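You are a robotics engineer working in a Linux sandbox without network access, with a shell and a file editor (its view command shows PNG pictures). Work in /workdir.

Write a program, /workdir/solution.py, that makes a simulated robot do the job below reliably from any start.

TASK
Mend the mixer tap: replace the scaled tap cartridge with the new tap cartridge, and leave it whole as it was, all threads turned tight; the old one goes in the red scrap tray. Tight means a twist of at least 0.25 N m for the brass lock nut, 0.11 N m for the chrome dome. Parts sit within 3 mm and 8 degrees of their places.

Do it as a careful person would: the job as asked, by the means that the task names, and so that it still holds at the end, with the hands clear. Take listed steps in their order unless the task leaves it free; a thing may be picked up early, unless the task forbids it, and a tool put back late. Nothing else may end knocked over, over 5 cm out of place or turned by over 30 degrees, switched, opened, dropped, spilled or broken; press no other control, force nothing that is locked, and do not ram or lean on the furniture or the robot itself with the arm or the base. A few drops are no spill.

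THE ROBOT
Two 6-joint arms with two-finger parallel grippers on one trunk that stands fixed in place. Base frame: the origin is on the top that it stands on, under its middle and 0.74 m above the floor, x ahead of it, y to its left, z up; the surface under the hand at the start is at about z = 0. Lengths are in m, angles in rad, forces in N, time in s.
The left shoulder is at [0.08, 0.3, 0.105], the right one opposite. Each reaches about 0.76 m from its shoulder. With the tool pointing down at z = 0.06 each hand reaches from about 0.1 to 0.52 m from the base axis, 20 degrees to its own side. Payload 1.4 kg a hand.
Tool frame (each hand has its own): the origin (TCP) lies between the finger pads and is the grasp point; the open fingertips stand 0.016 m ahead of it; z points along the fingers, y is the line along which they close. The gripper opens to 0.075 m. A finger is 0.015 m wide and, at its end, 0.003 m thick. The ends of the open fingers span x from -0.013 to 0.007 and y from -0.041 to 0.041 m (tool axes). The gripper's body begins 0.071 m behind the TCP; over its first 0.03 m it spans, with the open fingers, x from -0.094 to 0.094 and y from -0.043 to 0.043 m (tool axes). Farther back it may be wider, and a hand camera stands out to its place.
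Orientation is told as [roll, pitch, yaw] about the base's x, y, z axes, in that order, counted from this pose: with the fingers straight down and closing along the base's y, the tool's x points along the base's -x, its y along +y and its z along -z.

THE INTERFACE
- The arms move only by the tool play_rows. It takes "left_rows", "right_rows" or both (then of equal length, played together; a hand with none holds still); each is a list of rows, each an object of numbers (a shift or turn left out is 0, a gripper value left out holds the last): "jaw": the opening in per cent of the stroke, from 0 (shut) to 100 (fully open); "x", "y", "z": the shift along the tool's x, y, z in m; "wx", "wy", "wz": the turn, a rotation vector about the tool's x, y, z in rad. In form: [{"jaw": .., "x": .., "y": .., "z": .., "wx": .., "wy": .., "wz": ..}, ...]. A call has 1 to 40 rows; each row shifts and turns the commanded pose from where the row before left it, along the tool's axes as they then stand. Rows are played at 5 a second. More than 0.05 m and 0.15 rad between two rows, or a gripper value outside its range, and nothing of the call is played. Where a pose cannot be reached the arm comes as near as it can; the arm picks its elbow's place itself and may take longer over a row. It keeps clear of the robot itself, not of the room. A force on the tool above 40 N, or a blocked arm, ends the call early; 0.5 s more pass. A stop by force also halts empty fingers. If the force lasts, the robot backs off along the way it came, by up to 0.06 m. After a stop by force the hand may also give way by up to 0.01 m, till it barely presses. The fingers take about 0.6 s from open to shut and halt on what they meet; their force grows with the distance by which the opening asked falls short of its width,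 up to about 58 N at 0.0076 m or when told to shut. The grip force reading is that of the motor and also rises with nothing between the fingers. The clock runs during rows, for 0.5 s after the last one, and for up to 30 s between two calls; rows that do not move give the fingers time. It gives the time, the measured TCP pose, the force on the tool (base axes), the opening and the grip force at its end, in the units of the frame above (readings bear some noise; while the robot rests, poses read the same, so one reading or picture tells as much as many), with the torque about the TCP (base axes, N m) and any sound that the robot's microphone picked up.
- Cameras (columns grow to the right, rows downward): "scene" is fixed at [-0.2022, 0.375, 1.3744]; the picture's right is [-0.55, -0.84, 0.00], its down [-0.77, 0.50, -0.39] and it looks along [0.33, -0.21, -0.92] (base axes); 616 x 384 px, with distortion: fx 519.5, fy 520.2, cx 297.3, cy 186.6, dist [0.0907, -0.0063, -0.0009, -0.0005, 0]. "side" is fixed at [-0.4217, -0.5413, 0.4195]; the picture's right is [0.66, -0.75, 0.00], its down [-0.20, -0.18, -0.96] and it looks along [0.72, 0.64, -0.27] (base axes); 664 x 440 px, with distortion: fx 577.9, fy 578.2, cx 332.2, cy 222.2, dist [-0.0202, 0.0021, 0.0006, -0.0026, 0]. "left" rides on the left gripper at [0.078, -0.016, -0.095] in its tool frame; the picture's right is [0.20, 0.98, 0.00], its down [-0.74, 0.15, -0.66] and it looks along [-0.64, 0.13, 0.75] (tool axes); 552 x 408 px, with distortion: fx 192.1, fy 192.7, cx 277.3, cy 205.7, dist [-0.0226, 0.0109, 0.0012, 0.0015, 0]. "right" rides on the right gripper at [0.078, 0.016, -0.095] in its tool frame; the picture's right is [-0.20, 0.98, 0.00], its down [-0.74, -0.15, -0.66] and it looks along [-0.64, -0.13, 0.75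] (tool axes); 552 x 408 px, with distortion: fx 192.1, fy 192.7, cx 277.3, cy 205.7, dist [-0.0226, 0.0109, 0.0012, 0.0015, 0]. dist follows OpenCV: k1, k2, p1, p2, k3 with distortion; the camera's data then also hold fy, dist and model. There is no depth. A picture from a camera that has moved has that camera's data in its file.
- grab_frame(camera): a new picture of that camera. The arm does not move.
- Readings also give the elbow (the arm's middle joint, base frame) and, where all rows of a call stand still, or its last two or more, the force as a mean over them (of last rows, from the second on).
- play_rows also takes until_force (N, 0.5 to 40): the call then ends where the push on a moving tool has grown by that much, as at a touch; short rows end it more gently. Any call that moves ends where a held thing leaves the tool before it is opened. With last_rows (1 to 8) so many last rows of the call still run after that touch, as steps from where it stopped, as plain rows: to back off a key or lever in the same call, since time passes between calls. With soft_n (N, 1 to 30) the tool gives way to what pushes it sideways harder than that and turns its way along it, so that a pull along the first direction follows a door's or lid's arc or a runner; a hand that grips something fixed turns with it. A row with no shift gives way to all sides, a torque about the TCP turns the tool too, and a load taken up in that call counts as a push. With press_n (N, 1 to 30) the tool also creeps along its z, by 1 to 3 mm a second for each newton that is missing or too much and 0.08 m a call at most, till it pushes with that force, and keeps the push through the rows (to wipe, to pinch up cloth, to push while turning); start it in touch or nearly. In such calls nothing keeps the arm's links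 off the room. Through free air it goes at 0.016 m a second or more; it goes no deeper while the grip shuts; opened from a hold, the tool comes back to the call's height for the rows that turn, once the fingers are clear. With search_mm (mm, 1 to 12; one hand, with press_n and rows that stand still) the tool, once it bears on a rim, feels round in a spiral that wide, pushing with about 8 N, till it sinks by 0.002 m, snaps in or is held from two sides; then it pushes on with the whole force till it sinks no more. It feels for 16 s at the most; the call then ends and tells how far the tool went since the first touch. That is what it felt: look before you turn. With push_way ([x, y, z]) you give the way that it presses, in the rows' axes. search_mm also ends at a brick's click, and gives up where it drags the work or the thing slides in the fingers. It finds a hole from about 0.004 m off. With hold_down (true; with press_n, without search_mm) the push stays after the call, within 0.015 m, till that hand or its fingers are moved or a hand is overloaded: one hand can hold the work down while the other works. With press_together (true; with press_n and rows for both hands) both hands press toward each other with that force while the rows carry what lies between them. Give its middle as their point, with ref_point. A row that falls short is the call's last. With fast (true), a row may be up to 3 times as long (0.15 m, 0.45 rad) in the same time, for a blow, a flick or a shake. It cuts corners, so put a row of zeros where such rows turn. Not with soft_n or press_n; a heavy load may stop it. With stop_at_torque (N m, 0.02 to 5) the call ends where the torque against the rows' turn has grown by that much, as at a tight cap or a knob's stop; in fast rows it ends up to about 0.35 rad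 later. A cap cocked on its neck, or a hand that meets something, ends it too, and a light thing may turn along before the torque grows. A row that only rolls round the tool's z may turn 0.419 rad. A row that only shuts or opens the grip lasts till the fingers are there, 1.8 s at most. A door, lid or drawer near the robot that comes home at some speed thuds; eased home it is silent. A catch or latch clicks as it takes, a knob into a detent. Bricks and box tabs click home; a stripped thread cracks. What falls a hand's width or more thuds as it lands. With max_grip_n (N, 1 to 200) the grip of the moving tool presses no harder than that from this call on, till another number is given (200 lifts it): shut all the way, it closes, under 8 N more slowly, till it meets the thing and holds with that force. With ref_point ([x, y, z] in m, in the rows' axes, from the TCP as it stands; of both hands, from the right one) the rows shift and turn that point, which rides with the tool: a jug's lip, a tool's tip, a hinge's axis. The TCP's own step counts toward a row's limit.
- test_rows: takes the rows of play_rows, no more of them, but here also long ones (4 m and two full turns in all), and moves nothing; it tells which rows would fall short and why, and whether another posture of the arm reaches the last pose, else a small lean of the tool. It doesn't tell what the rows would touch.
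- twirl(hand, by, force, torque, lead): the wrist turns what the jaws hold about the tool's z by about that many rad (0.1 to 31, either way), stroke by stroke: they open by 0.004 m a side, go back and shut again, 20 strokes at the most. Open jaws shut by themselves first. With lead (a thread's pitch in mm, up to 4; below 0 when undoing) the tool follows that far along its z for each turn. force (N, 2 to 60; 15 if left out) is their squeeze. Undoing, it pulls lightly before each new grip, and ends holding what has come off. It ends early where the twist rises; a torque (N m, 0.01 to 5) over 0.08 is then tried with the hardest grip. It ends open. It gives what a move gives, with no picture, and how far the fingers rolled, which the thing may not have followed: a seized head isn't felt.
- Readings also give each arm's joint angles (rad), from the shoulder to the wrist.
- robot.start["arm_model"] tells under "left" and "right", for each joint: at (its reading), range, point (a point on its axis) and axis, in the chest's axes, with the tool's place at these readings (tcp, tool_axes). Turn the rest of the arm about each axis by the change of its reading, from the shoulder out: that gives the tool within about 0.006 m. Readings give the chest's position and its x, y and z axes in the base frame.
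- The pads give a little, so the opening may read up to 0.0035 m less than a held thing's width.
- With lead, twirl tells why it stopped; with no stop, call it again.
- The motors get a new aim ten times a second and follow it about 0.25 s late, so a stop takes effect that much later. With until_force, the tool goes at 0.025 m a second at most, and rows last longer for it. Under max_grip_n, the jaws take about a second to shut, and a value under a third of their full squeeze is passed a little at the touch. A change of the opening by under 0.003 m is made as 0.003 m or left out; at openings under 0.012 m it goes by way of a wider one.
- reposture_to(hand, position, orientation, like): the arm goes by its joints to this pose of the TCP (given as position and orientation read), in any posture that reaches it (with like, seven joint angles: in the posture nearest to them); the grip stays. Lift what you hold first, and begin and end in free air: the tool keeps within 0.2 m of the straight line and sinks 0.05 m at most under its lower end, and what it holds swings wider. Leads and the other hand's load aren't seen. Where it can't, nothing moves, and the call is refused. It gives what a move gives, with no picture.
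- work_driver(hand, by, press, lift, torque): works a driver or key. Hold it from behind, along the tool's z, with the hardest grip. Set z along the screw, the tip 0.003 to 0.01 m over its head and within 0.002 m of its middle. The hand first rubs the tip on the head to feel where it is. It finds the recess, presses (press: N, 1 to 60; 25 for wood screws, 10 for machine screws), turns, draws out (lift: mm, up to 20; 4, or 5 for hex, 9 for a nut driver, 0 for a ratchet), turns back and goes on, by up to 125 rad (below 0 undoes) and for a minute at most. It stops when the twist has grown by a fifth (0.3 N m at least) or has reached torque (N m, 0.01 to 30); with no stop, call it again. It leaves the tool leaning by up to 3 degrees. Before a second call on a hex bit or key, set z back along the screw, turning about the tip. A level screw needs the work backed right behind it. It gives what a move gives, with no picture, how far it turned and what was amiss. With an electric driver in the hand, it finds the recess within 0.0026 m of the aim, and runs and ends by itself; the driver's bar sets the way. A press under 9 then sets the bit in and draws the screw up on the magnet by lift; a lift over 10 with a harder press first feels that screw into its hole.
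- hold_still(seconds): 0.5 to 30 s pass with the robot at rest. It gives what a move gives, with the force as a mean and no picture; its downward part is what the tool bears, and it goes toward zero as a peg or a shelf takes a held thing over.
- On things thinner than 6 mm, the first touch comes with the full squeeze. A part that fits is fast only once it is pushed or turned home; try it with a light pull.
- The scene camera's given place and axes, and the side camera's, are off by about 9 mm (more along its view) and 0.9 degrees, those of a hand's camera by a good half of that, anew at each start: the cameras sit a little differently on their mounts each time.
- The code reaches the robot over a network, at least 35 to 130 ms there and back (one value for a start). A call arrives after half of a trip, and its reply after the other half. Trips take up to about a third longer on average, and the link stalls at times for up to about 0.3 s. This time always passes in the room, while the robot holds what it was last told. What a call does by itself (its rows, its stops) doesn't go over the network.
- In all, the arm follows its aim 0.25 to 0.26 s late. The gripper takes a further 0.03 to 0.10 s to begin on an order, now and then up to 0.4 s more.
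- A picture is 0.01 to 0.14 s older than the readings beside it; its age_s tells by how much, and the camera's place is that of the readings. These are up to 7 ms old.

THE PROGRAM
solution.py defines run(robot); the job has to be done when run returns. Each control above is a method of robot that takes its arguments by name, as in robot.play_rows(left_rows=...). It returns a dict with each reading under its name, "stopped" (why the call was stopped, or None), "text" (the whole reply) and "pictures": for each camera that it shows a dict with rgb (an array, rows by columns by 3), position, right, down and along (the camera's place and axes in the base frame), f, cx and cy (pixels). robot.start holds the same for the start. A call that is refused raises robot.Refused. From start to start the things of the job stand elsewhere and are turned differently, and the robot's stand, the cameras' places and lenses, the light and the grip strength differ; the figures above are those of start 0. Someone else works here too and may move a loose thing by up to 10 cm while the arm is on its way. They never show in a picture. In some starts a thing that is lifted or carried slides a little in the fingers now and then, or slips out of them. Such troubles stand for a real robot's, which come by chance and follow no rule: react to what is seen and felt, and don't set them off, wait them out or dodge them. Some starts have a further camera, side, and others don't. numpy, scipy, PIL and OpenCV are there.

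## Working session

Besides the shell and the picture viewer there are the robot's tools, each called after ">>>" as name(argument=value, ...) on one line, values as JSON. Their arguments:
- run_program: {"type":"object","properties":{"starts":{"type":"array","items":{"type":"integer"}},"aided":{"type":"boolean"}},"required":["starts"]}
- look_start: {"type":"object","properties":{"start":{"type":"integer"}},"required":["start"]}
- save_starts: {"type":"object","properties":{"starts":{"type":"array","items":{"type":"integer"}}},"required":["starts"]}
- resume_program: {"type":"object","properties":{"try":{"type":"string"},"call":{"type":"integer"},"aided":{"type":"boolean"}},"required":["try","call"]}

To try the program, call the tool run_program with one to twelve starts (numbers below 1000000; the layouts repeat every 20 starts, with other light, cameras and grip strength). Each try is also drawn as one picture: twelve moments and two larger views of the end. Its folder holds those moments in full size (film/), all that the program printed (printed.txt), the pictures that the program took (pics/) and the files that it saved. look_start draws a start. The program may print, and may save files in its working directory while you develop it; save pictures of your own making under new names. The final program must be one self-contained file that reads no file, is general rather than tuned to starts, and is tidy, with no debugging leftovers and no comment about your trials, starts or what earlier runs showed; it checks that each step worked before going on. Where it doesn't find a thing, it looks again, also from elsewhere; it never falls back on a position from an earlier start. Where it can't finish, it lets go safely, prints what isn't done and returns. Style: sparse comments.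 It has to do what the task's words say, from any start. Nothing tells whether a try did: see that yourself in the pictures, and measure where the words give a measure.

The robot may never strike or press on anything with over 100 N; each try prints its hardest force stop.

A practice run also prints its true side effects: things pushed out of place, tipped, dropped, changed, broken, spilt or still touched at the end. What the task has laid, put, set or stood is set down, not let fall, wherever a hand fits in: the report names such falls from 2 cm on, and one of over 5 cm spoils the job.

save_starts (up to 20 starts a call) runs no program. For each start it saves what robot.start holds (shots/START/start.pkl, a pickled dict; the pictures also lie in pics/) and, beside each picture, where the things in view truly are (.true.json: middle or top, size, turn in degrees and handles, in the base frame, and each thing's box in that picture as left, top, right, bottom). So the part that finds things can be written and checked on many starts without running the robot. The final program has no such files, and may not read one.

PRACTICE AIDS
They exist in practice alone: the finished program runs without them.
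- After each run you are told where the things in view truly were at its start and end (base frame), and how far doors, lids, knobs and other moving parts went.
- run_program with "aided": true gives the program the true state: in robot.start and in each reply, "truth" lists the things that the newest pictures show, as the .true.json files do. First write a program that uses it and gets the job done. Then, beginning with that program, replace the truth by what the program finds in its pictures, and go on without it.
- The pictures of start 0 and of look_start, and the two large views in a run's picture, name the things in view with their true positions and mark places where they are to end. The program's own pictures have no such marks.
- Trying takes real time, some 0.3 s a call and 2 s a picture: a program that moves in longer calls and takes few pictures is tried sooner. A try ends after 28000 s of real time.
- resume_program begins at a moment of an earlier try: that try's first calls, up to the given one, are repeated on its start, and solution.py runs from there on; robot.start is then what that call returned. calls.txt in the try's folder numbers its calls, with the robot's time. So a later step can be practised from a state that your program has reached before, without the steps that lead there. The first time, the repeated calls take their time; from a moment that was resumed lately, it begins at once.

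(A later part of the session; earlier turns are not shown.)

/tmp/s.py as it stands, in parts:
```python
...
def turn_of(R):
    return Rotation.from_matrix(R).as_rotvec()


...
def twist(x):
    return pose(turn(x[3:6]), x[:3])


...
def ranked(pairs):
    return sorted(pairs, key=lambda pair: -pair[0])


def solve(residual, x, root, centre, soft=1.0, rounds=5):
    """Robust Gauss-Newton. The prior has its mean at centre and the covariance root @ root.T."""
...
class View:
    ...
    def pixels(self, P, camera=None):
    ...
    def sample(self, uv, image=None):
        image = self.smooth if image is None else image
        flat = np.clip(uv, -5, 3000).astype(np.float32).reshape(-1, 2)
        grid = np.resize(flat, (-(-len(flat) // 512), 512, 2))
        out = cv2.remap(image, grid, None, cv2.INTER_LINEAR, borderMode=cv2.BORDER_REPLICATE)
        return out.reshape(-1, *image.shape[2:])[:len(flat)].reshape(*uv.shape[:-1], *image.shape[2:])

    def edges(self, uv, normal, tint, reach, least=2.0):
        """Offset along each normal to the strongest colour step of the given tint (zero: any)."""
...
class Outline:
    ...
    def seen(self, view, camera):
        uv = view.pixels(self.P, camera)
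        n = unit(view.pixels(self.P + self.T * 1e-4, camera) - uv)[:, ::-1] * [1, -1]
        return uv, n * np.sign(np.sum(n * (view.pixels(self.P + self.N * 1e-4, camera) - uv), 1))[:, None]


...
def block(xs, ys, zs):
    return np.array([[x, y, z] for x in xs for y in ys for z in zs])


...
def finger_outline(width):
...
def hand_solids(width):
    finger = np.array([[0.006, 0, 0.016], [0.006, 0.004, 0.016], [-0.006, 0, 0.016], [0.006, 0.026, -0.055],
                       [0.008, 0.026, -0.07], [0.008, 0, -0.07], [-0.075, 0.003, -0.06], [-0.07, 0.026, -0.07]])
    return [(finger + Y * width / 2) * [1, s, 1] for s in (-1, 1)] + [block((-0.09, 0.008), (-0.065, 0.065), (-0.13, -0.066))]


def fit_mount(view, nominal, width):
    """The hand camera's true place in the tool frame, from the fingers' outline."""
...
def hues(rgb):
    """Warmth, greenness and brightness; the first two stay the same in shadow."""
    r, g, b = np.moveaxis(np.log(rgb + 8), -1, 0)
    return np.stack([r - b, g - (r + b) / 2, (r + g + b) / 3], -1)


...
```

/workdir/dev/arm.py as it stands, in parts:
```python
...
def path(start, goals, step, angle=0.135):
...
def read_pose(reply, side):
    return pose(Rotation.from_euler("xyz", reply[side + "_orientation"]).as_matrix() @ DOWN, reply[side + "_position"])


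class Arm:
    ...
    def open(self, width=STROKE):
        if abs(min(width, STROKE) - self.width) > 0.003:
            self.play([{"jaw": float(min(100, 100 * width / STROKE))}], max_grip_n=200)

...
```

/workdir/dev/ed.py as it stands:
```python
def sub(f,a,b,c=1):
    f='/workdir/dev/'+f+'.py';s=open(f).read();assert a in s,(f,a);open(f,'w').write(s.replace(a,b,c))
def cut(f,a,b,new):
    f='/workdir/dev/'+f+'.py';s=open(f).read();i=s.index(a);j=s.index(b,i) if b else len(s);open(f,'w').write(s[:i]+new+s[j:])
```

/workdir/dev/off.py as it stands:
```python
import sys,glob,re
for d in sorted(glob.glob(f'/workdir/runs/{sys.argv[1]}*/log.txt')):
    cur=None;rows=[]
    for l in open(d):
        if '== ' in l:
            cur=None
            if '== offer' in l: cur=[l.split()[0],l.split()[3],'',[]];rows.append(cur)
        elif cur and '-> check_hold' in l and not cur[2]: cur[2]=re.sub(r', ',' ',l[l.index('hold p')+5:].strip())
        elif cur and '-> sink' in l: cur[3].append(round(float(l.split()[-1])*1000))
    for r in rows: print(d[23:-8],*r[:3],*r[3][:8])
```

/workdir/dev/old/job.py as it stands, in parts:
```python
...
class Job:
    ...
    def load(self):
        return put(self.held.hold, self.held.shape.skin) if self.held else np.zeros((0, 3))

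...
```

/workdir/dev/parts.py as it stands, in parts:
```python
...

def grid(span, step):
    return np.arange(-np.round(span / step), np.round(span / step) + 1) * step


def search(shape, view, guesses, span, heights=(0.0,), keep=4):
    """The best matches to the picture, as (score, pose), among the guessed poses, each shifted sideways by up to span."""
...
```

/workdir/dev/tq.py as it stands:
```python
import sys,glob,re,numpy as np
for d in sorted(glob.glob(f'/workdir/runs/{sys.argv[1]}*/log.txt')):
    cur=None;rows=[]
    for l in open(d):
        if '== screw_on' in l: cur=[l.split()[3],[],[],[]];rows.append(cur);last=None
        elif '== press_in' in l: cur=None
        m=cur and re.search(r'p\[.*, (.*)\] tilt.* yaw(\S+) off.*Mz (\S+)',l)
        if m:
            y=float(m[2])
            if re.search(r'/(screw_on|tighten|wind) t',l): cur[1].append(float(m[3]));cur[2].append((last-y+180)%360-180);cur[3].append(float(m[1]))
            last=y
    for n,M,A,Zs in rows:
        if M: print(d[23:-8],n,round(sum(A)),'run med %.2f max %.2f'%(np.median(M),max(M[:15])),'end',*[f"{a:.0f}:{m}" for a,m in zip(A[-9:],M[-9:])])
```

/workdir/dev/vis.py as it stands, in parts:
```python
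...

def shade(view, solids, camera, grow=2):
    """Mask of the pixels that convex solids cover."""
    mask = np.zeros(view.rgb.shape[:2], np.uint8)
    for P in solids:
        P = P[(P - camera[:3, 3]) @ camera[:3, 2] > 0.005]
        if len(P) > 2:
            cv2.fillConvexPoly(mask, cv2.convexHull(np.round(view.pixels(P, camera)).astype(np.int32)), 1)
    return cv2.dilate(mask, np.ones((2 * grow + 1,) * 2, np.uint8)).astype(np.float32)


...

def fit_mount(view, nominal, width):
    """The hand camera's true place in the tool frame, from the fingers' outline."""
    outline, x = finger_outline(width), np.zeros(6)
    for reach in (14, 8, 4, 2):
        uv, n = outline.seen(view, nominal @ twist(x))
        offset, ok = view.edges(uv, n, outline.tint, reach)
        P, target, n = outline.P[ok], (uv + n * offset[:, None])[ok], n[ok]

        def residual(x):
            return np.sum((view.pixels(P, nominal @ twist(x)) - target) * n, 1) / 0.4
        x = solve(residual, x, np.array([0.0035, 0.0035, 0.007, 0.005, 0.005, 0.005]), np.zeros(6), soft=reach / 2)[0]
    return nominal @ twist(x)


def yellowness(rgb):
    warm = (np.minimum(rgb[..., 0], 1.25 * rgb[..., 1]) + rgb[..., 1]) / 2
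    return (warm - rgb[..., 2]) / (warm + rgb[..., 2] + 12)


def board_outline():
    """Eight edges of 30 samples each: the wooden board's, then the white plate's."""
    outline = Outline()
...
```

View /tmp/o.png

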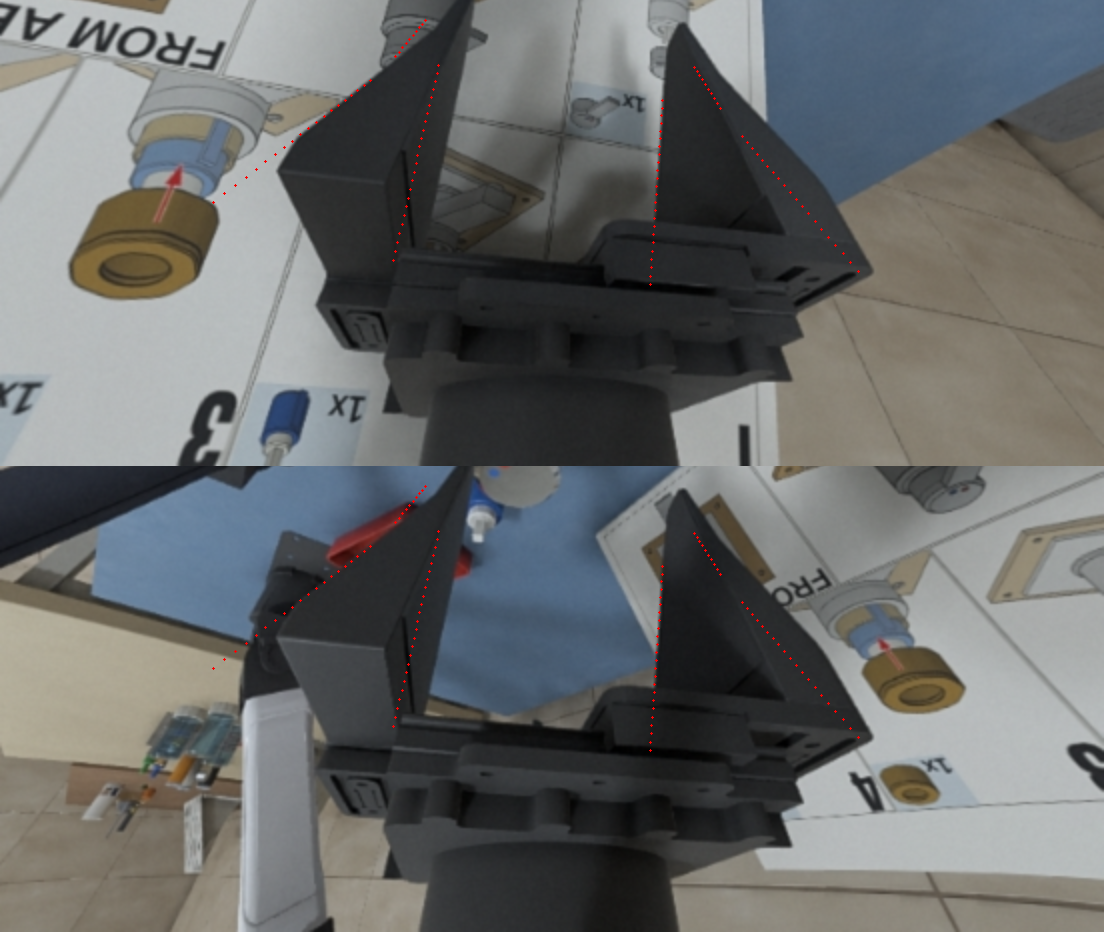

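```bash
cd /workdir/dev && python - <<'E'
from ed import *
cut('vis','def fit_mount','def yellowness','''def fit_mount(view, nominal, width):
    """The hand camera's true place in the tool frame, from the fingers' outline, and the share of it that agrees."""
    outline = finger_outline(width)
    shifts, n = block(grid(0.015, 0.0015), grid(0.015, 0.0015), grid(0.028, 0.002)), outline.seen(view, nominal)[1]
    uv, light = view.pixels(outline.P - (shifts @ nominal[:3, :3].T)[:, None], nominal), np.log(view.smooth.sum(2) + 20)
    contrast = np.clip(view.sample(uv + 3 * n, light) - view.sample(uv - 3 * n, light), -0.3, 0.3).mean(1)

    def refined(x):
        for reach in (6, 4, 3, 2):
            uv, n = outline.seen(view, nominal @ twist(x))
            offset, ok = view.edges(uv, n, outline.tint, reach)
            P, target, n = outline.P[ok], (uv + n * offset[:, None])[ok], n[ok]

            def residual(x):
                return np.sum((view.pixels(P, nominal @ twist(x)) - target) * n, 1) / 0.4
            x = solve(residual, x, np.array([0.0035, 0.0035, 0.007, 0.005, 0.005, 0.005]), np.zeros(6), soft=reach / 2)[0]
        return np.sum(np.exp(-residual(x) ** 2)) / len(ok), nominal @ twist(x)
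    return ranked(refined(np.r_[shift, 0, 0, 0]) for shift in shifts[np.argsort(-contrast)[:6]])[0]


''')
sub('parts','''def grid(span, step):
    return np.arange(-np.round(span / step), np.round(span / step) + 1) * step


''','')
sub('vis','def shade(','''def grid(span, step):
    return np.arange(-np.round(span / step), np.round(span / step) + 1) * step


def shade(''')
E
cat > /tmp/a.py <<'E'
import sys;sys.path.insert(0,'/workdir/dev')
from job import *
import pickle,glob,time
for d in sorted(glob.glob('/workdir/runs/03[014]_*')):
    fs=sorted(glob.glob(d+'/my_*.pkl'))[:3]
    out=[]
    for f in fs:
        s=pickle.load(open(f,'rb'));v=View(s['pic'])
        nom=inv(s['read'])@v.pose;t=time.time()
        q,M=fit_mount(v,nom,s['w'])
        out+=[round(q,2),((M-s['M'])[:3,3]*1000).round(1).tolist()]
    print(d[-8:],((s['M']-nom)[:3,3]*1000).round(1),*out)
print(time.time()-t)
Q=[]
for i in range(80):
    st=pickle.load(open(f'/workdir/shots/{i}/start.pkl','rb'))
    for side in ('left','right'):
        v=View(st['pictures'][side]);nom=inv(read_pose(st,side))@v.pose
        q,M=fit_mount(v,nom,st[side+'_grip_width']);D=inv(nom)@M
        Q.append([q,*D[:3,3]*1000,*np.degrees(turn_of(D[:3,:3])),i])
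Q=np.array(Q);print(Q[np.argsort(Q[:,0])[:8]].round(2));print(Q.mean(0).round(2),Q.std(0).round(2),np.abs(Q).max(0).round(2))
E
python /tmp/a.py
```

```text
0_start0 [-1.2 -5.7  1.8] 0.81 [-0.2, 0.0, -0.3] 0.81 [-0.1, -0.2, 0.0] 0.84 [-0.0, 0.3, -0.0]
_start16 [-4.5 -0.6  5.1] 0.4 [12.0, 8.7, -15.4] 0.88 [0.0, -0.0, 0.0] 0.81 [-0.0, 0.1, 0.1]
0_start3 [-9.6 -4.1  5.5] 0.8 [0.1, -0.5, 0.0] 0.68 [-0.0, -0.5, -0.4] 0.59 [0.4, -0.6, 0.1]
0_start8 [ 3.4 -3.8 -0.5] 0.92 [-0.0, 0.0, -0.1] 0.92 [0.0, -0.1, -0.1] 0.9 [0.0, 0.1, -0.1]
1_start1 [-4.9 -0.8 -0.7] 0.74 [0.1, -0.3, 0.0] 0.83 [0.1, -0.0, 0.0] 0.9 [0.0, 0.0, -0.0]
_start10 [ 7.8 -4.  -0.7] 0.77 [-0.1, -0.3, 0.0] 0.76 [0.2, -1.1, 0.7] 0.82 [-0.0, 0.2, 0.1]
_start11 [-2.7 -2.3  0.4] 0.86 [-0.0, 0.1, -0.1] 0.89 [-0.0, -0.1, -0.0] 0.78 [-0.0, -0.0, -0.1]
_start12 [-4.9 -4.7  2.1] 0.54 [-0.6, -1.5, -1.5] 0.85 [0.2, -0.5, -0.2] 0.7 [0.1, -0.4, -0.4]
_start13 [-8.5  2.4  4.6] 0.8 [0.0, -0.0, -0.1] 0.74 [-0.1, -0.5, -0.3] 0.77 [0.1, -0.2, -0.3]
_start14 [-0.7 -3.1 -2.3] 0.82 [0.0, 0.2, 0.1] 0.91 [-0.0, 0.0, 0.1] 0.91 [0.0, -0.0, -0.0]
1_start2 [10.1 -1.3 -2.1] 0.82 [-0.1, -0.1, -0.1] 0.67 [0.1, -0.6, -0.4] 0.89 [-0.1, -0.3, -0.4]
1_start4 [-4.3  2.8  6.6] 0.86 [0.0, -0.2, -0.0] 0.9 [0.1, -0.5, -0.1] 0.73 [0.1, -0.4, -0.2]
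1_start5 [-7.8  3.8  7.3] 0.82 [-0.1, 0.1, -0.0] 0.85 [-0.0, -0.1, -0.2] 0.7 [-0.0, -0.1, -0.2]
1_start6 [ 2.5  3.1 -8.1] 0.83 [0.1, -0.4, -0.2] 0.39 [-1.2, 1.1, -0.5] 0.91 [0.0, -0.0, -0.0]
1_start7 [ 3.8  5.  -1. ] 0.76 [-0.1, 0.1, 0.1] 0.51 [0.1, 0.5, -0.5] 0.84 [0.3, -0.5, -0.3]
1_start9 [ 3.1  0.8 -6.9] 0.76 [-0.2, -0.1, -0.0] 0.89 [-0.2, 0.0, -0.0] 0.86 [-0.2, -0.0, 0.0]
_start14 [-0.7 -3.2 -2.3] 0.77 [0.0, 0.2, -0.0] 0.81 [0.1, -0.3, -0.1] 0.91 [0.0, -0.0, 0.0]
4_start2 [10.2 -1.5 -1.9] 0.85 [0.0, -0.3, -0.1] 0.82 [-0.0, -0.3, -0.5] 0.92 [-0.0, 0.0, -0.0]
_start20 [-0.2 -1.1 -1.4] 0.83 [0.0, 0.3, 0.0] 0.68 [0.0, 0.4, -0.0] 0.86 [0.1, 0.5, -0.2]
_start25 [-13.2  -4.8   8.6] 0.82 [-0.0, 0.3, -0.2] 0.85 [0.1, 0.1, -0.1] 0.86 [0.1, -0.3, -0.1]
_start26 [-0.6  6.6 -4.1] 0.87 [0.2, 0.2, -0.1] 0.84 [-0.0, -0.3, -0.2] 0.56 [-0.2, -1.0, -1.2]
_start27 [-10.7  -1.    8.8] 0.84 [0.0, -0.3, 0.1] 0.84 [-0.0, -0.3, -0.2] 0.93 [0.0, 0.0, 0.0]
4_start3 [-9.6 -4.2  5.6] 0.84 [0.1, -0.6, -0.1] 0.84 [-0.0, -0.0, -0.0] 0.63 [0.1, -0.6, -0.3]
_start30 [-4.  -2.5 13.9] 0.76 [3.1, -6.8, -21.3] 0.81 [2.9, -6.6, -21.4] 0.88 [3.1, -6.7, -21.5]
_start32 [-9.3  1.1  8.5] 0.7 [-0.0, 0.1, -0.2] 0.74 [0.0, -0.2, -0.2] 0.86 [0.0, -0.2, 0.0]
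_start35 [-9.3 -2.   6.3] 0.85 [-0.0, 0.1, -0.0] 0.77 [0.1, -0.2, -0.1] 0.89 [0.0, 0.0, -0.0]
_start37 [ 3.1  4.6 -9.9] 0.82 [0.1, 0.1, -0.3] 0.78 [0.1, 0.1, 0.1] 0.86 [0.0, -0.3, -0.3]
4_start8 [ 3.4 -3.6 -0.4] 0.92 [0.0, -0.1, -0.0] 0.84 [0.1, -0.4, -0.2] 0.91 [-0.0, 0.1, -0.1]
0.14797019958496094
[[ 7.60e-01  1.48e+00 -4.52e+00  6.10e-01  1.90e-01  1.50e-01  3.00e-01
   2.90e+01]
 [ 7.60e-01  5.70e-01 -5.09e+00 -4.51e+00  0.00e+00  3.70e-01 -2.20e-01
   4.90e+01]
 [ 7.60e-01  6.58e+00  2.47e+00 -9.47e+00  2.10e-01  5.90e-01 -1.70e-01
   5.70e+01]
 [ 7.80e-01  1.31e+00  2.27e+00 -7.32e+00  5.00e-02  2.30e-01  7.00e-02
   9.00e+00]
 [ 8.00e-01  6.70e-01  3.17e+00  8.98e+00 -1.50e-01  6.10e-01  5.00e-01
   5.80e+01]
 [ 8.00e-01  5.50e+00  5.39e+00 -9.01e+00  2.80e-01  1.40e-01 -5.50e-01
   3.70e+01]
 [ 8.10e-01  8.24e+00  7.20e-01 -1.87e+00  3.70e-01  1.90e-01 -0.00e+00
   5.00e+01]
 [ 8.30e-01 -4.98e+00 -4.84e+00 -9.10e-01 -4.60e-01 -1.80e-01 -4.60e-01
   6.90e+01]]
[ 8.90e-01 -8.00e-02  3.10e-01 -4.20e-01  2.00e-02  1.10e-01  2.00e-02
  3.95e+01] [ 0.03  3.37  3.23  6.47  0.27  0.2   0.28 23.09] [ 0.93  8.85  8.82 21.4   0.92  0.61  0.71 79.  ]
```

```bash
cd /workdir && dev/lg 034_start30 'MOVED|TEXT' 200 | head; grep -l MOVED runs/034*/log.txt | xargs grep MOVED | cut -c1-160; cat > /tmp/a.py <<'E'
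import sys;sys.path.insert(0,'/workdir/dev')
from job import *
import pickle,glob,json
from PIL import Image
ims=[]
for d in sorted(glob.glob('/workdir/runs/03[34]_*')):
  for f in sorted(glob.glob(d+'/my_*.pkl')):
    s=pickle.load(open(f,'rb'))
    if s['who'].endswith('scrap'):
        ims.append(cv2.resize(np.uint8(s['pic']['rgb']),None,fx=.6,fy=.6));print(f,s['board']);break
ims=ims[:12]
Image.fromarray(np.vstack([np.hstack(ims[i:i+4]) for i in (0,4,8)])).save('/tmp/o.png')
E
python /tmp/a.py
```

```text
154 !!TEXT stops so far: 1 the hardest at 49 N stopped in row 4: the force on the tool passed its limit at 49 N (the readings are from after the stop)
155 !!TEXT stops so far: 1 the hardest at 49 N
157 !!TEXT stops so far: 2 the hardest at 49 N stopped in row 4: the force on the tool passed its limit at 48 N (the readings are from after the stop)
158 !!TEXT stops so far: 2 the hardest at 49 N
160 !!TEXT stops so far: 3 the hardest at 53 N stopped in row 4: the force on the tool passed its limit at 53 N (the readings are from after the stop)
161 !!TEXT stops so far: 3 the hardest at 53 N
163 !!TEXT stops so far: 4 the hardest at 53 N stopped in row 4: the force on the tool passed its limit at 47 N (the readings are from after the stop)
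164 !!TEXT stops so far: 4 the hardest at 53 N
165 !!TEXT stops so far: 4 the hardest at 53 N
166 !!TEXT stops so far: 4 the hardest at 53 N
runs/034_start14/log.txt:241 !!MOVED tap lever [0.262, -0.225, 0.014] [0.272, -0.218, 0.011] 33.0 59.0 18
runs/034_start25/log.txt:196 !!MOVED brass lock nut [0.325, -0.203, 0.012] [0.287, -0.243, 0.012] 70.0 70.0 0
runs/034_start26/log.txt:429 !!MOVED tap lever [0.303, -0.148, 0.014] [0.304, -0.139, 0.024] 135.0 136.0 2
runs/034_start30/log.txt:398 !!MOVED leaflet [0.395, 0.204, 0.133] [0.406, 0.209, 0.133] -90.0 -92.0 0
runs/034_start32/log.txt:158 !!MOVED new tap cartridge [0.212, -0.051, 0.032] [0.219, 0.035, 0.032] -1.0 3.0 0
runs/034_start35/log.txt:251 !!MOVED brass lock nut [0.121, -0.104, 0.012] [0.107, -0.051, 0.012] -179.0 -179.0 0
runs/034_start37/log.txt:174 !!MOVED new tap cartridge [0.083, -0.049, 0.032] [0.037, -0.087, 0.032] 176.0 177.0 0
/workdir/runs/033_start11/my_0133.pkl 0
/workdir/runs/033_start16/my_0289.pkl 0
/workdir/runs/034_start14/my_0132.pkl 99
/workdir/runs/034_start2/my_0132.pkl 0
/workdir/runs/034_start20/my_0153.pkl 102
/workdir/runs/034_start25/my_0143.pkl 60
/workdir/runs/034_start26/my_0143.pkl 0
/workdir/runs/034_start27/my_0182.pkl 140
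/workdir/runs/034_start3/my_0151.pkl 127
/workdir/runs/034_start32/my_0135.pkl 67
/workdir/runs/034_start35/my_0166.pkl 0
/workdir/runs/034_start37/my_0161.pkl 156
/workdir/runs/034_start8/my_0151.pkl 155
```

View /tmp/o.png

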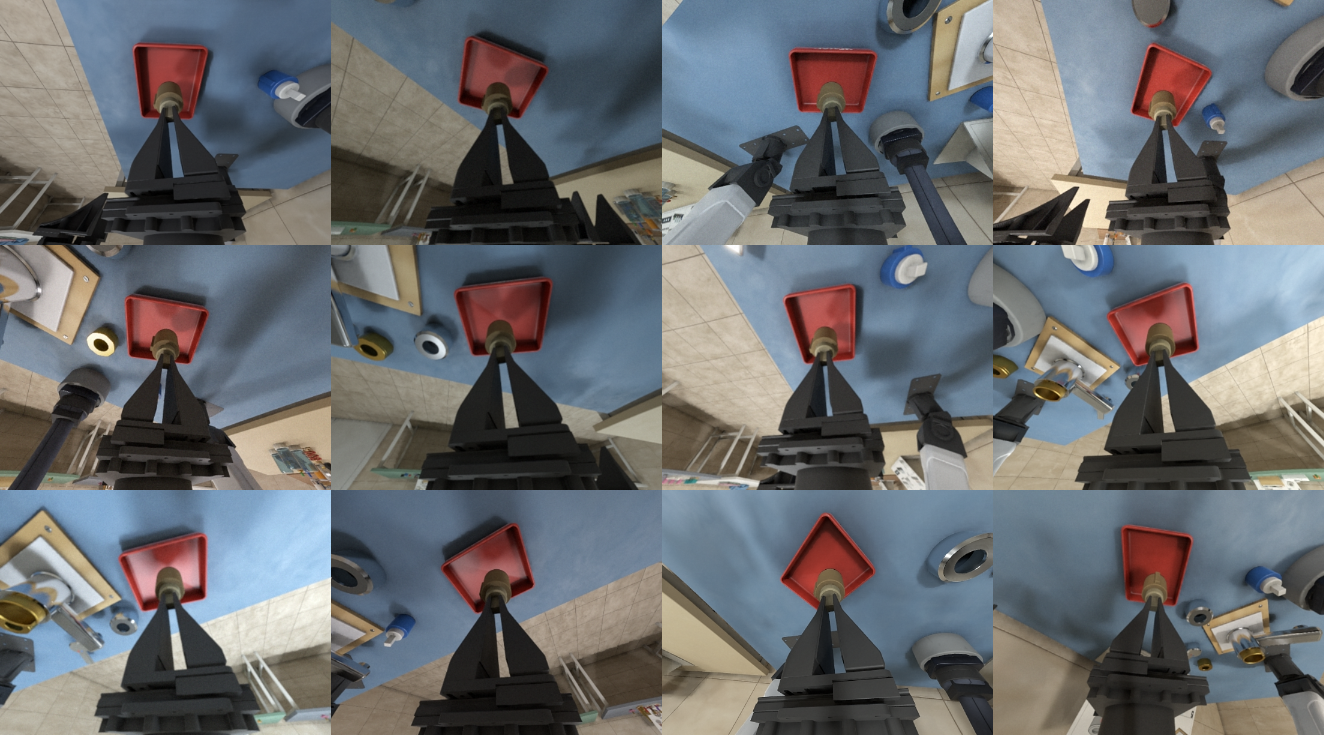

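```bash
cd /workdir && cat > /tmp/a.py <<'E'
import sys;sys.path.insert(0,'/workdir/dev')
from job import *
import pickle,glob,json
for d in sorted(glob.glob('/workdir/runs/03[34]_*')):
  for f in sorted(glob.glob(d+'/my_*.pkl')):
    s=pickle.load(open(f,'rb'))
    if s['who'].endswith('scrap'):
        v=View(s['pic']);v.pose=s['C'];h=hues(v.smooth)
        m=shade(v,[put(s['poses']['tray'],TRAY*[.8,.8,1])],v.pose,0)>0
        hid=shade(v,hand_solids(s['w'])+[put(s['held'][1],P) for P in CARTRIDGE.solids],s['M'],4)>0
        out=(shade(v,[put(s['poses']['tray'],TRAY*[1.4,1.4,1])],v.pose,0)==0)&(h[...,0]>.2)
        print(d[-8:],np.quantile(h[m&~hid][:,0],[.1,.5]).round(2),np.quantile(h[m&~hid][:,1],[.9,.5]).round(2),'other warm',np.quantile(h[out][:,1],[.002,.05]).round(2))
        break
E
python /tmp/a.py; dev/lg 034_start14 '==|->|!' 170 | sed -n '25,75p'
```

```text
_start11 [0.77 0.85] [-0.35 -0.38] other warm [0.01 0.02]
_start16 [0.53 0.62] [-0.24 -0.27] other warm [-0.03  0.04]
_start14 [0.96 1.01] [-0.38 -0.41] other warm [-0.04  0.05]
4_start2 [1.02 1.08] [-0.37 -0.4 ] other warm [-0.11  0.01]
_start20 [0.58 0.65] [-0.25 -0.28] other warm [-0.15 -0.01]
_start25 [0.63 0.79] [-0.29 -0.34] other warm [0.03 0.04]
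_start26 [0.68 0.77] [-0.29 -0.32] other warm [-0.2   0.02]
_start27 [0.44 0.64] [-0.21 -0.29] other warm [0.   0.04]
4_start3 [0.21 0.37] [-0.14 -0.22] other warm [0.03 0.04]
_start32 [0.36 0.57] [-0.18 -0.27] other warm [-0.08  0.01]
_start35 [0.96 1.1 ] [-0.35 -0.4 ] other warm [0.03 0.03]
_start37 [1.15 1.19] [-0.38 -0.4 ] other warm [-0.    0.03]
4_start8 [0.39 0.51] [-0.17 -0.22] other warm [-0.02  0.01]
138 -> sink scaled 0.0053
141 == attempt t263.6 cpu7
141 == press_in new t263.6 cpu7
141 == fetch new t263.6 cpu7
145 -> sight new True 0.71 p[-104.9 -10.6 -1.3] tilt[0 0]^ yaw27.2 true[-103.9 -11.9 0] tilt0 yaw-148
148 -> sight new True 0.78 p[-105 -11 -1.6] tilt[0 0]^ yaw33.8 true[-103.9 -11.9 0] tilt0 yaw-148
151 -> sight new True 0.8 p[-105.1 -10.3 -1.4] tilt[0 0]^ yaw33 true[-103.9 -11.9 0] tilt0 yaw-148
151 -> find_rib new True [0.1591 0.9663] p[-105.1 -10.3 -1.4] tilt[0 0]^ yaw-147 true[-103.9 -11.9 0] tilt0 yaw-148
153 !test right hand would fall short: row 11 (row 11: the arm would meet the robot's body; short by 0.045 m and 0 rad; no clear posture reaches the last pose from here)
153 !travel False p[-106.5 -13 27.6] tilt[0 0] yaw63 0
155 -> approach new 0.0365 [285 0] 0.065
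156 -> sight new True 0.77 p[-104.9 -10.6 -1.3] tilt[0 0]^ yaw-148.1 true[-103.9 -11.9 0] tilt0 yaw-148
160 -> sight new True 0.75 p[-104.7 -10.5 -1.4] tilt[0 0]^ yaw-152.9 true[-103.9 -11.9 0] tilt0 yaw-148
162 -> pick new True
163 -> check_hold new True 0.21 hold p[-0.4 0 24] tilt[1.4 -0] yaw-69.8 at p[-103 -9.8 23.6] tilt[1.1 -1.4]^ yaw-152.9 true[-101.6 -8.1 20] tilt0 yaw-148
163 == park t287.7 cpu8
166 -> check_hold new True 0.29 hold p[-0.2 0 18.5] tilt[6.2 -0] yaw-69.7 at p[-13.8 141.5 24.9] tilt[-0.4 -5.4]^ yaw159.8 true[-12.6 142.9 15] tilt1 yaw164
169 -> sink new 0.0084
176 -> sight new True 0.7 p[-12.9 142.4 0.4] tilt[0 0]^ yaw168.8 true[-13.7 142 0] tilt0 yaw164
179 -> sight new True 0.73 p[-13.4 142.7 -1] tilt[0 0]^ yaw164.1 true[-13.7 142 0] tilt0 yaw164
182 -> sight new True 0.68 p[-12.6 143.3 -0.8] tilt[0 0]^ yaw159 true[-13.7 142 0] tilt0 yaw164
182 -> find_rib new True [1.2033 0.1093] p[-12.6 143.3 -0.8] tilt[0 0]^ yaw159 true[-13.7 142 0] tilt0 yaw164
185 -> approach new 0.008 [0 0] 0.03
186 -> sight new True 0.74 p[-12.5 143.3 -0.5] tilt[0 0]^ yaw159.3 true[-13.7 142 0] tilt0 yaw164
189 -> sight new True 0.76 p[-12.5 143.7 -0.5] tilt[0 0]^ yaw159.2 true[-13.7 142 0] tilt0 yaw164
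191 -> pick new True
192 -> check_hold new True 0.43 hold p[-1.9 0 63.1] tilt[0.6 0] yaw-0 at p[-10.8 145 19.8] tilt[0.4 0.1]^ yaw159.9 true[-12.5 143.8 17] tilt0 yaw161
192 == offer t323.6 cpu10
196 -> check_hold new True 0.44 hold p[-2.5 0 63.8] tilt[-0 0] yaw0 at p[1.6 5.2 97.2] tilt[-0.3 -2.1]^ yaw0.1 true[0.8 3.8 96] tilt2 yaw1
209 -> sink new 0.0645
218 -> seated new True [0.5714 0] true[0.5 -0.2 56] tilt1 yaw1
218 == attempt t354.6 cpu10
218 == screw_on lock nut t354.6 cpu10
218 == fetch lock nut t354.6 cpu10
222 -> sight lock nut True 0.91 p[82.6 -252.6 -0.5] tilt[0 0]^ yaw130.7 true[90.9 -248.9 0] tilt0 yaw35
224 -> approach lock nut 0.048 [150 0] 0.0356
225 -> sight lock nut True 0.87 p[83.1 -253.5 -3.3] tilt[0 0]^ yaw129.4 true[90.9 -248.9 0] tilt0 yaw35
229 -> sight lock nut True 0.81 p[83.6 -253 -2.5] tilt[0 0]^ yaw129.4 true[90.9 -248.9 0] tilt0 yaw35
231 -> sight lock nut True 0.79 p[83.4 -252.4 -2.7] tilt[0 0]^ yaw129.4 true[90.9 -248.9 0] tilt0 yaw35
233 -> pick lock nut True
234 -> check_hold lock nut True 0.53 hold p[-3.3 -0 18.3] tilt[0.8 0] yaw149.8 at p[84.1 -253 15.9] tilt[-0.1 1]^ yaw129.2 true[91.9 -249 19] tilt0 yaw35
234 -> sweep lock nut [-68 179]
234 == offer t372.3 cpu11
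236 !!TEXT heard: thud stopped in row 17: the held thing left the tool
237 !!SETBACK the lock nut slipped out of the fingers
237 == hunt lock nut t378 cpu11
241 !!MOVED tap lever [0.262 -0.225 0.014] [0.272 -0.218 0.011] 33 59 18
256 -> study lock nut True 0.71 p[191.4 -107.1 29.4] tilt[-7.6 6] yaw-173.7 true[191.2 -104.6 -2] tilt164 yaw-45
256 -> hunt lock nut p[191.4 -107.1 29.4] tilt[-7.6 6] yaw-173.7 true[191.2 -104.6 -2] tilt164 yaw-45
256 == screw_on lock nut t405.1 cpu19
256 == fetch lock nut t405.1 cpu19
```

```bash
cd /workdir && dev/lg 034_start14 '==|->|!' 170 | sed -n '76,135p'; python dev/tq.py 034; python dev/off.py 034 | awk '{ if (NF>20) print }' | head -20
```

```text
259 -> sight lock nut True 0.66 p[192.6 -108.6 28.1] tilt[-7.9 5.6] yaw-171 true[191.2 -104.6 -2] tilt164 yaw-45
261 -> approach lock nut 0.048 [0 -44] 0.0394
262 -> sight lock nut True 0.46 p[191.1 -107.1 29] tilt[-8.8 4] yaw-160.1 true[191.2 -104.6 -2] tilt164 yaw-45
265 -> sight lock nut True 0.4 p[192.7 -107.2 26.7] tilt[-9.4 2.5] yaw-150.5 true[191.2 -104.6 -2] tilt164 yaw-45
268 -> sight lock nut True 0.49 p[184.2 -104 29.6] tilt[-9.3 2.8] yaw-152.6 true[191.2 -104.6 -2] tilt164 yaw-45
272 -> sight lock nut True 0.55 p[193.3 -108.6 29.7] tilt[-9 3.7] yaw-158.2 true[191.2 -104.6 -2] tilt164 yaw-45
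278 -> sight lock nut True 0.53 p[203.7 -104.9 29.8] tilt[-9.1 3.3] yaw-155.7 true[191.2 -104.6 -2] tilt164 yaw-45
281 -> pick lock nut True
282 -> check_hold lock nut False 0.5 hold p[-11.8 -0 -0.9] tilt[47.1 0.1]^ yaw-179.8 at p[202.7 -101.3 49.4] tilt[-2.5 -1.3] yaw-154.3 true[189 -107.4 16] tilt165 yaw-43
282 == park t427.5 cpu20
285 -> check_hold lock nut False 0.33 hold p[-11.6 -0 0.7] tilt[46.7 0.1]^ yaw-179.8 at p[84 -261.1 42.4] tilt[60.2 29.8]> yaw29.8 true[99.6 -252.6 28] tilt81 yaw-139
289 -> sink lock nut -0.004
292 == hunt lock nut t443 cpu20
305 -> study lock nut True 0.76 p[145.6 -226 25.6] tilt[0 -0] yaw-175.7 true[146.7 -223.8 0] tilt180 yaw137
305 -> hunt lock nut p[145.6 -226 25.6] tilt[0 -0] yaw-175.7 true[146.7 -223.8 0] tilt180 yaw137
307 -> approach lock nut 0.048 [45 -44] 0.0364
308 -> sight lock nut True 0.84 p[145.1 -228.1 25.5] tilt[0 -0] yaw-175.7 true[146.7 -223.8 0] tilt180 yaw137
311 -> sight lock nut True 0.65 p[140 -231.5 29.2] tilt[0 -0] yaw-171.6 true[146.7 -223.8 0] tilt180 yaw137
315 -> sight lock nut True 0.53 p[145.1 -227.9 25.5] tilt[0 -0] yaw-171.8 true[146.7 -223.8 0] tilt180 yaw137
319 -> sight lock nut True 0.62 p[145.9 -226.5 23] tilt[0 -0] yaw-171.8 true[146.7 -223.8 0] tilt180 yaw137
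322 -> pick lock nut True
323 -> check_hold lock nut False 0.58 hold p[-8.3 -0 -1.3] tilt[48 0]^ yaw-146 at p[145.3 -227.1 42.4] tilt[-1.8 -3] yaw-171.9 true[146.7 -223.8 17] tilt180 yaw137
323 == park t477.4 cpu25
327 -> check_hold lock nut False 0.62 hold p[-8.8 -0 -1] tilt[44.7 0]^ yaw-144.4 at p[83.4 -259.6 39.9] tilt[29 60.8]> yaw57.6 true[90.9 -248.9 12] tilt93 yaw-93
330 -> sink lock nut 0.0001
333 == hunt lock nut t496.1 cpu26
346 -> study lock nut True 0.78 p[94.8 -268.1 20.9] tilt[32.4 57.5]> yaw-90 true[100.2 -258.6 -10] tilt90 yaw-121
346 -> hunt lock nut p[94.8 -268.1 20.9] tilt[32.4 57.5]> yaw-90 true[100.2 -258.6 -10] tilt90 yaw-121
348 -> approach lock nut 0.048 [90 -38] 0.0509
349 -> sight lock nut True 0.81 p[88.4 -271.2 22.6] tilt[31.6 58.4]> yaw-89.2 true[100.2 -258.6 -10] tilt90 yaw-121
351 -> sight lock nut True 0.85 p[89.4 -270.7 23.6] tilt[31.5 58.5]> yaw-89 true[100.2 -258.6 -10] tilt90 yaw-121
356 -> sight lock nut True 0.87 p[89.5 -269.8 24.2] tilt[34 55.9]> yaw-91.6 true[100.2 -258.6 -10] tilt90 yaw-121
358 -> sight lock nut True 0.88 p[88.9 -269.7 23.6] tilt[32.7 57.2]> yaw-90.3 true[100.2 -258.6 -10] tilt90 yaw-121
360 -> pick lock nut True
361 -> check_hold lock nut False 0.72 hold p[-12.9 0 15.9] tilt[49.2 -0] yaw85.6 at p[89.4 -271.3 40.4] tilt[34.8 55.1]> yaw-170.4 true[101.2 -258.7 8] tilt90 yaw-125
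361 == park t531.1 cpu31
364 -> check_hold lock nut False 0.72 hold p[-13.5 0 19.4] tilt[45.7 -0] yaw85.9 at p[92.4 -253.3 19.9] tilt[2.8 6.4]^ yaw153.4 true[93.6 -253.1 16] tilt14 yaw-175
367 -> sink lock nut -0.0019
374 -> sight lock nut True 0.9 p[91.9 -254.1 -0.5] tilt[0 0]^ yaw147.4 true[95.5 -254.3 0] tilt0 yaw-171
376 -> approach lock nut 0.048 [135 0] 0.0356
377 -> sight lock nut True 0.87 p[91.3 -255.3 -1.7] tilt[0 0]^ yaw147.9 true[95.5 -254.3 0] tilt0 yaw-171
379 -> sight lock nut True 0.82 p[91.4 -254.9 -1.3] tilt[0 0]^ yaw147.9 true[95.5 -254.3 0] tilt0 yaw-171
381 -> pick lock nut True
382 -> check_hold lock nut True 0.52 hold p[-3 0 17.2] tilt[0.6 -0] yaw135.2 at p[91.5 -257.1 17.2] tilt[-0 1]^ yaw148.1 true[96.4 -255.3 18] tilt0 yaw-170
382 -> sweep lock nut [-68 180]
382 == offer t555.8 cpu32
386 -> check_hold lock nut True 0.53 hold p[-3 0 17.1] tilt[0.3 -0] yaw135.2 at p[-0.5 -2.2 132.2] tilt[-2.5 -3.3]^ yaw44.5 true[-1.1 -1.9 129] tilt5 yaw86
396 -> sink lock nut 0.0762
466 -> seated lock nut True [0.7508 0.001] true[0 0 72] tilt0 yaw85
466 == attempt t684.4 cpu33
466 == screw_on dome t684.4 cpu33
466 == fetch dome t684.4 cpu33
470 -> sight dome True 0.74 p[97.6 116.8 0] tilt[0 0]^ yaw159.9 true[96.4 116.6 0] tilt0 yaw-64
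472 -> approach dome 0.054 [300 0] 0.04
473 -> sight dome True 0.73 p[97.3 117.1 -0.1] tilt[0 0]^ yaw160 true[96.4 116.6 0] tilt0 yaw-64
475 -> sight dome True 0.75 p[97.4 117.2 -0.3] tilt[0 0]^ yaw160 true[96.4 116.6 0] tilt0 yaw-64
478 -> sight dome True 0.72 p[96.6 117 0.1] tilt[0 0]^ yaw160 true[96.4 116.6 0] tilt0 yaw-64
480 -> pick dome True
481 -> check_hold dome True 0.51 hold p[-2.6 -0 21.8] tilt[0.2 0] yaw-59.7 at p[98.4 117.7 20.3] tilt[0.2 -0.2]^ yaw160 true[97.4 117.5 19] tilt0 yaw-64
481 -> sweep dome [-68 180]
14 lock 1075 run med 0.06 max 0.11 end 9:0.1 14:0.11 15:0.07 15:0.11 14:0.13 15:0.12 12:0.51 1:0.67 -0:0.24
14 dome 717 run med 0.05 max 0.08 end 15:0.01 15:0.07 15:0.07 15:0.08 15:0.05 14:0.12 15:0.21 1:0.62 -0:-0.01
2 lock 1081 run med 0.07 max 0.11 end 15:0.07 15:0.06 15:0.08 15:0.05 13:0.35 2:0.44 2:0.5 2:0.61 -0:0.14
2 dome 719 run med 0.05 max 0.07 end 2:0.14 2:0.17 2:0.22 2:0.22 2:0.25 3:0.22 2:0.19 1:0.63 -0:-0.04
20 lock 1089 run med 0.07 max 0.11 end 15:0.1 14:0.06 15:0.07 15:0.08 15:0.09 15:0.08 14:0.11 11:0.72 -0:0.16
20 dome 717 run med 0.04 max 0.08 end 15:0.02 15:0.06 15:0.05 15:0.03 15:0.03 15:0.06 14:0.09 14:0.4 -0:-0.1
25 lock 1094 run med 0.07 max 0.10 end 15:0.08 14:0.23 2:0.18 3:0.15 3:0.11 1:0.29 2:0.37 2:0.57 -0:0.13
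25 dome 717 run med 0.05 max 0.10 end 16:0.08 14:0.0 15:0.03 15:0.09 10:0.14 13:0.23 2:0.22 2:0.4 -0:-0.12
26 lock 1084 run med 0.07 max 0.08 end 15:0.08 15:0.08 15:0.05 15:0.08 6:0.41 1:0.44 2:0.5 2:0.62 -0:0.06
26 dome 724 run med 0.06 max 0.09 end 2:0.18 2:0.2 2:0.19 2:0.16 3:0.22 2:0.21 2:0.24 2:0.36 -0:-0.09
27 lock 1081 run med 0.07 max 0.10 end 15:0.06 14:0.24 2:0.32 2:0.38 0:0.3 1:0.41 2:0.52 2:0.71 -0:0.25
27 dome 720 run med 0.06 max 0.08 end 15:0.06 14:0.17 2:0.18 2:0.18 2:0.2 2:0.21 2:0.22 2:0.35 -1:-0.13
32 lock 1078 run med 0.07 max 0.12 end 14:0.06 15:0.1 15:0.05 15:0.1 14:0.32 1:0.44 2:0.51 2:0.58 -0:0.24
32 dome 718 run med 0.05 max 0.08 end 15:0.03 14:0.03 14:0.19 2:0.21 2:0.22 2:0.17 2:0.1 2:0.49 -0:0.03
35 lock 1080 run med 0.07 max 0.10 end 14:0.08 15:0.06 15:0.08 15:0.11 15:0.07 13:0.42 2:0.45 1:0.65 -0:0.1
35 dome 719 run med 0.05 max 0.09 end 29:0.08 30:0.05 30:0.04 30:0.06 29:0.07 30:0.07 29:0.18 1:0.38 0:-0.16
37 lock 1076 run med 0.07 max 0.09 end 14:0.08 14:0.09 15:0.08 15:0.1 15:0.07 15:0.11 13:0.37 1:0.56 -0:0.11
37 dome 721 run med 0.06 max 0.08 end 30:0.03 30:0.04 30:0.05 29:0.03 30:0.06 29:0.21 2:0.22 1:0.32 -0:-0.19
8 lock 1082 run med 0.07 max 0.10 end 15:0.11 15:0.11 15:0.09 15:0.09 13:0.39 2:0.44 2:0.5 2:0.61 -0:0.2
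8 dome 721 run med 0.05 max 0.07 end 30:0.04 30:0.04 30:0.07 30:0.04 29:0.22 2:0.23 1:0.17 1:0.49 0:-0.08
14 192 t323.6 p[-2.5 0.0 63.8] tilt[-0.0 0.0] yaw0.0 at p[1.6 5.2 97.2] tilt[-0.3 -2.1]^ yaw0.1 true[0.8 3.8 96] tilt2 yaw1 64
14 382 t555.8 p[-3.0 0.0 17.1] tilt[0.3 -0.0] yaw135.2 at p[-0.5 -2.2 132.2] tilt[-2.5 -3.3]^ yaw44.5 true[-1.1 -1.9 129] tilt5 yaw86 76
14 481 t698.1 p[-2.8 -0.0 21.9] tilt[0.4 0.0] yaw-59.7 at p[-2.3 1.3 135.9] tilt[-2.0 -5.4]^ yaw-120.7 true[-3.0 0.2 131] tilt6 yaw16 72
14 565 t802.5 p[-3.2 0.0 19.6] tilt[0.4 -0.0] yaw9.9 at p[0.8 3.1 132.9] tilt[-0.8 0.4]^ yaw0.4 true[-1.1 3.1 133] tilt1 yaw2 103
2 161 t278.2 p[-0.6 0.0 63.6] tilt[0.8 0.0] yaw90.0 at p[-1.8 -0.3 94.3] tilt[0.3 -1.6]^ yaw-0.2 true[-1.9 -2.2 94] tilt1 yaw0 64
2 197 t311.2 p[-4.0 -0.0 18.4] tilt[0.8 0.0] yaw120.4 at p[-1.7 -2.4 131.7] tilt[0.4 -1.2]^ yaw87.3 true[-0.4 -2.2 132] tilt2 yaw-6 75
2 293 t451.2 p[-2.7 0.0 21.3] tilt[0.2 -0.0] yaw-45.1 at p[-1.4 -2.8 133.8] tilt[-0.4 -2.7]^ yaw-107.4 true[-0.9 -4.4 131] tilt3 yaw24 71
2 383 t565.6 p[-3.6 -0.0 18.5] tilt[0.5 0.0] yaw2.9 at p[2.9 -1.1 135.0] tilt[-0.7 -0.1]^ yaw-0.1 true[-0.3 -1.7 136] tilt0 yaw2 102
20 182 t281.3 p[-0.6 0.0 72.5] tilt[0.5 0.0] yaw90.0 at p[2.9 -1.8 90.3] tilt[-0.4 -0.3]^ yaw-0.0 true[3.8 -1.0 90] tilt1 yaw0 65
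20 225 t319.8 p[-3.7 0.0 16.9] tilt[0.7 -0.0] yaw15.1 at p[2.7 -3.7 134.6] tilt[0.6 1.1]^ yaw-119.8 true[4.7 -3.2 134] tilt1 yaw117 76
20 325 t456.7 p[-4.4 0.0 37.1] tilt[-0.6 -0.0] yaw-0.3 at p[1.1 -2.1 135.5] tilt[1.8 -1.6]^ yaw-104.3 true[2.5 -2.6 133] tilt2 yaw19 72
20 411 t564.2 p[-3.6 -0.0 19.0] tilt[0.0 0.0] yaw18.1 at p[4.7 -5.7 132.4] tilt[0.2 0.7]^ yaw1.9 true[5.0 -5.7 131] tilt1 yaw2 104
25 169 t283.9 p[-1.8 0.0 65.1] tilt[0.2 0.0] yaw0.0 at p[-0.9 1.3 94.4] tilt[0.4 -0.8]^ yaw0.0 true[-1.5 1.0 96] tilt1 yaw0 63
25 222 t341.4 p[-3.1 -0.0 18.2] tilt[0.3 0.0] yaw-89.9 at p[1.7 -7.8 129.1] tilt[-3.6 -1.2]^ yaw-106.6 true[1.1 -8.0 127] tilt4 yaw-122 76
25 343 t495.6 p[-2.8 0.0 22.9] tilt[-0.3 -0.0] yaw179.9 at p[-1.6 -3.0 129.6] tilt[-5.0 -4.4]^ yaw-15.9 true[-2.9 -4.1 126] tilt6 yaw123 71
25 432 t618.5 p[-4.5 -0.0 19.2] tilt[0.9 0.0] yaw9.9 at p[-4.2 -2.6 133.8] tilt[-0.4 0.0]^ yaw-0.9 true[-5.5 -2.6 134] tilt0 yaw0 103
26 172 t290.7 p[-2.1 0.0 66.4] tilt[0.7 0.0] yaw90.0 at p[-1.1 2.9 96.6] tilt[-1.0 -2.9]^ yaw-0.2 true[-2.5 -0.1 98] tilt3 yaw0 62
26 205 t328.4 p[-3.5 0.0 18.3] tilt[0.7 -0.0] yaw-135.0 at p[0.3 -0.7 134.0] tilt[-5.2 -6.2]^ yaw-65.1 true[-0.7 -3.1 130] tilt8 yaw88 75
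26 320 t481.2 p[-3.7 -0.0 21.4] tilt[0.0 0.0] yaw-59.8 at p[4.8 -0.1 136.1] tilt[-6.1 -6.9]^ yaw-139.4 true[2.3 -2.8 129] tilt9 yaw173 71
26 429 t607.5 p[-3.1 -0.0 18.6] tilt[0.3 0.0] yaw6.8 at p[-0.4 4.8 131.2] tilt[0.7 -1.5]^ yaw2.4 true[-1.8 3.8 130] tilt2 yaw1 102
```

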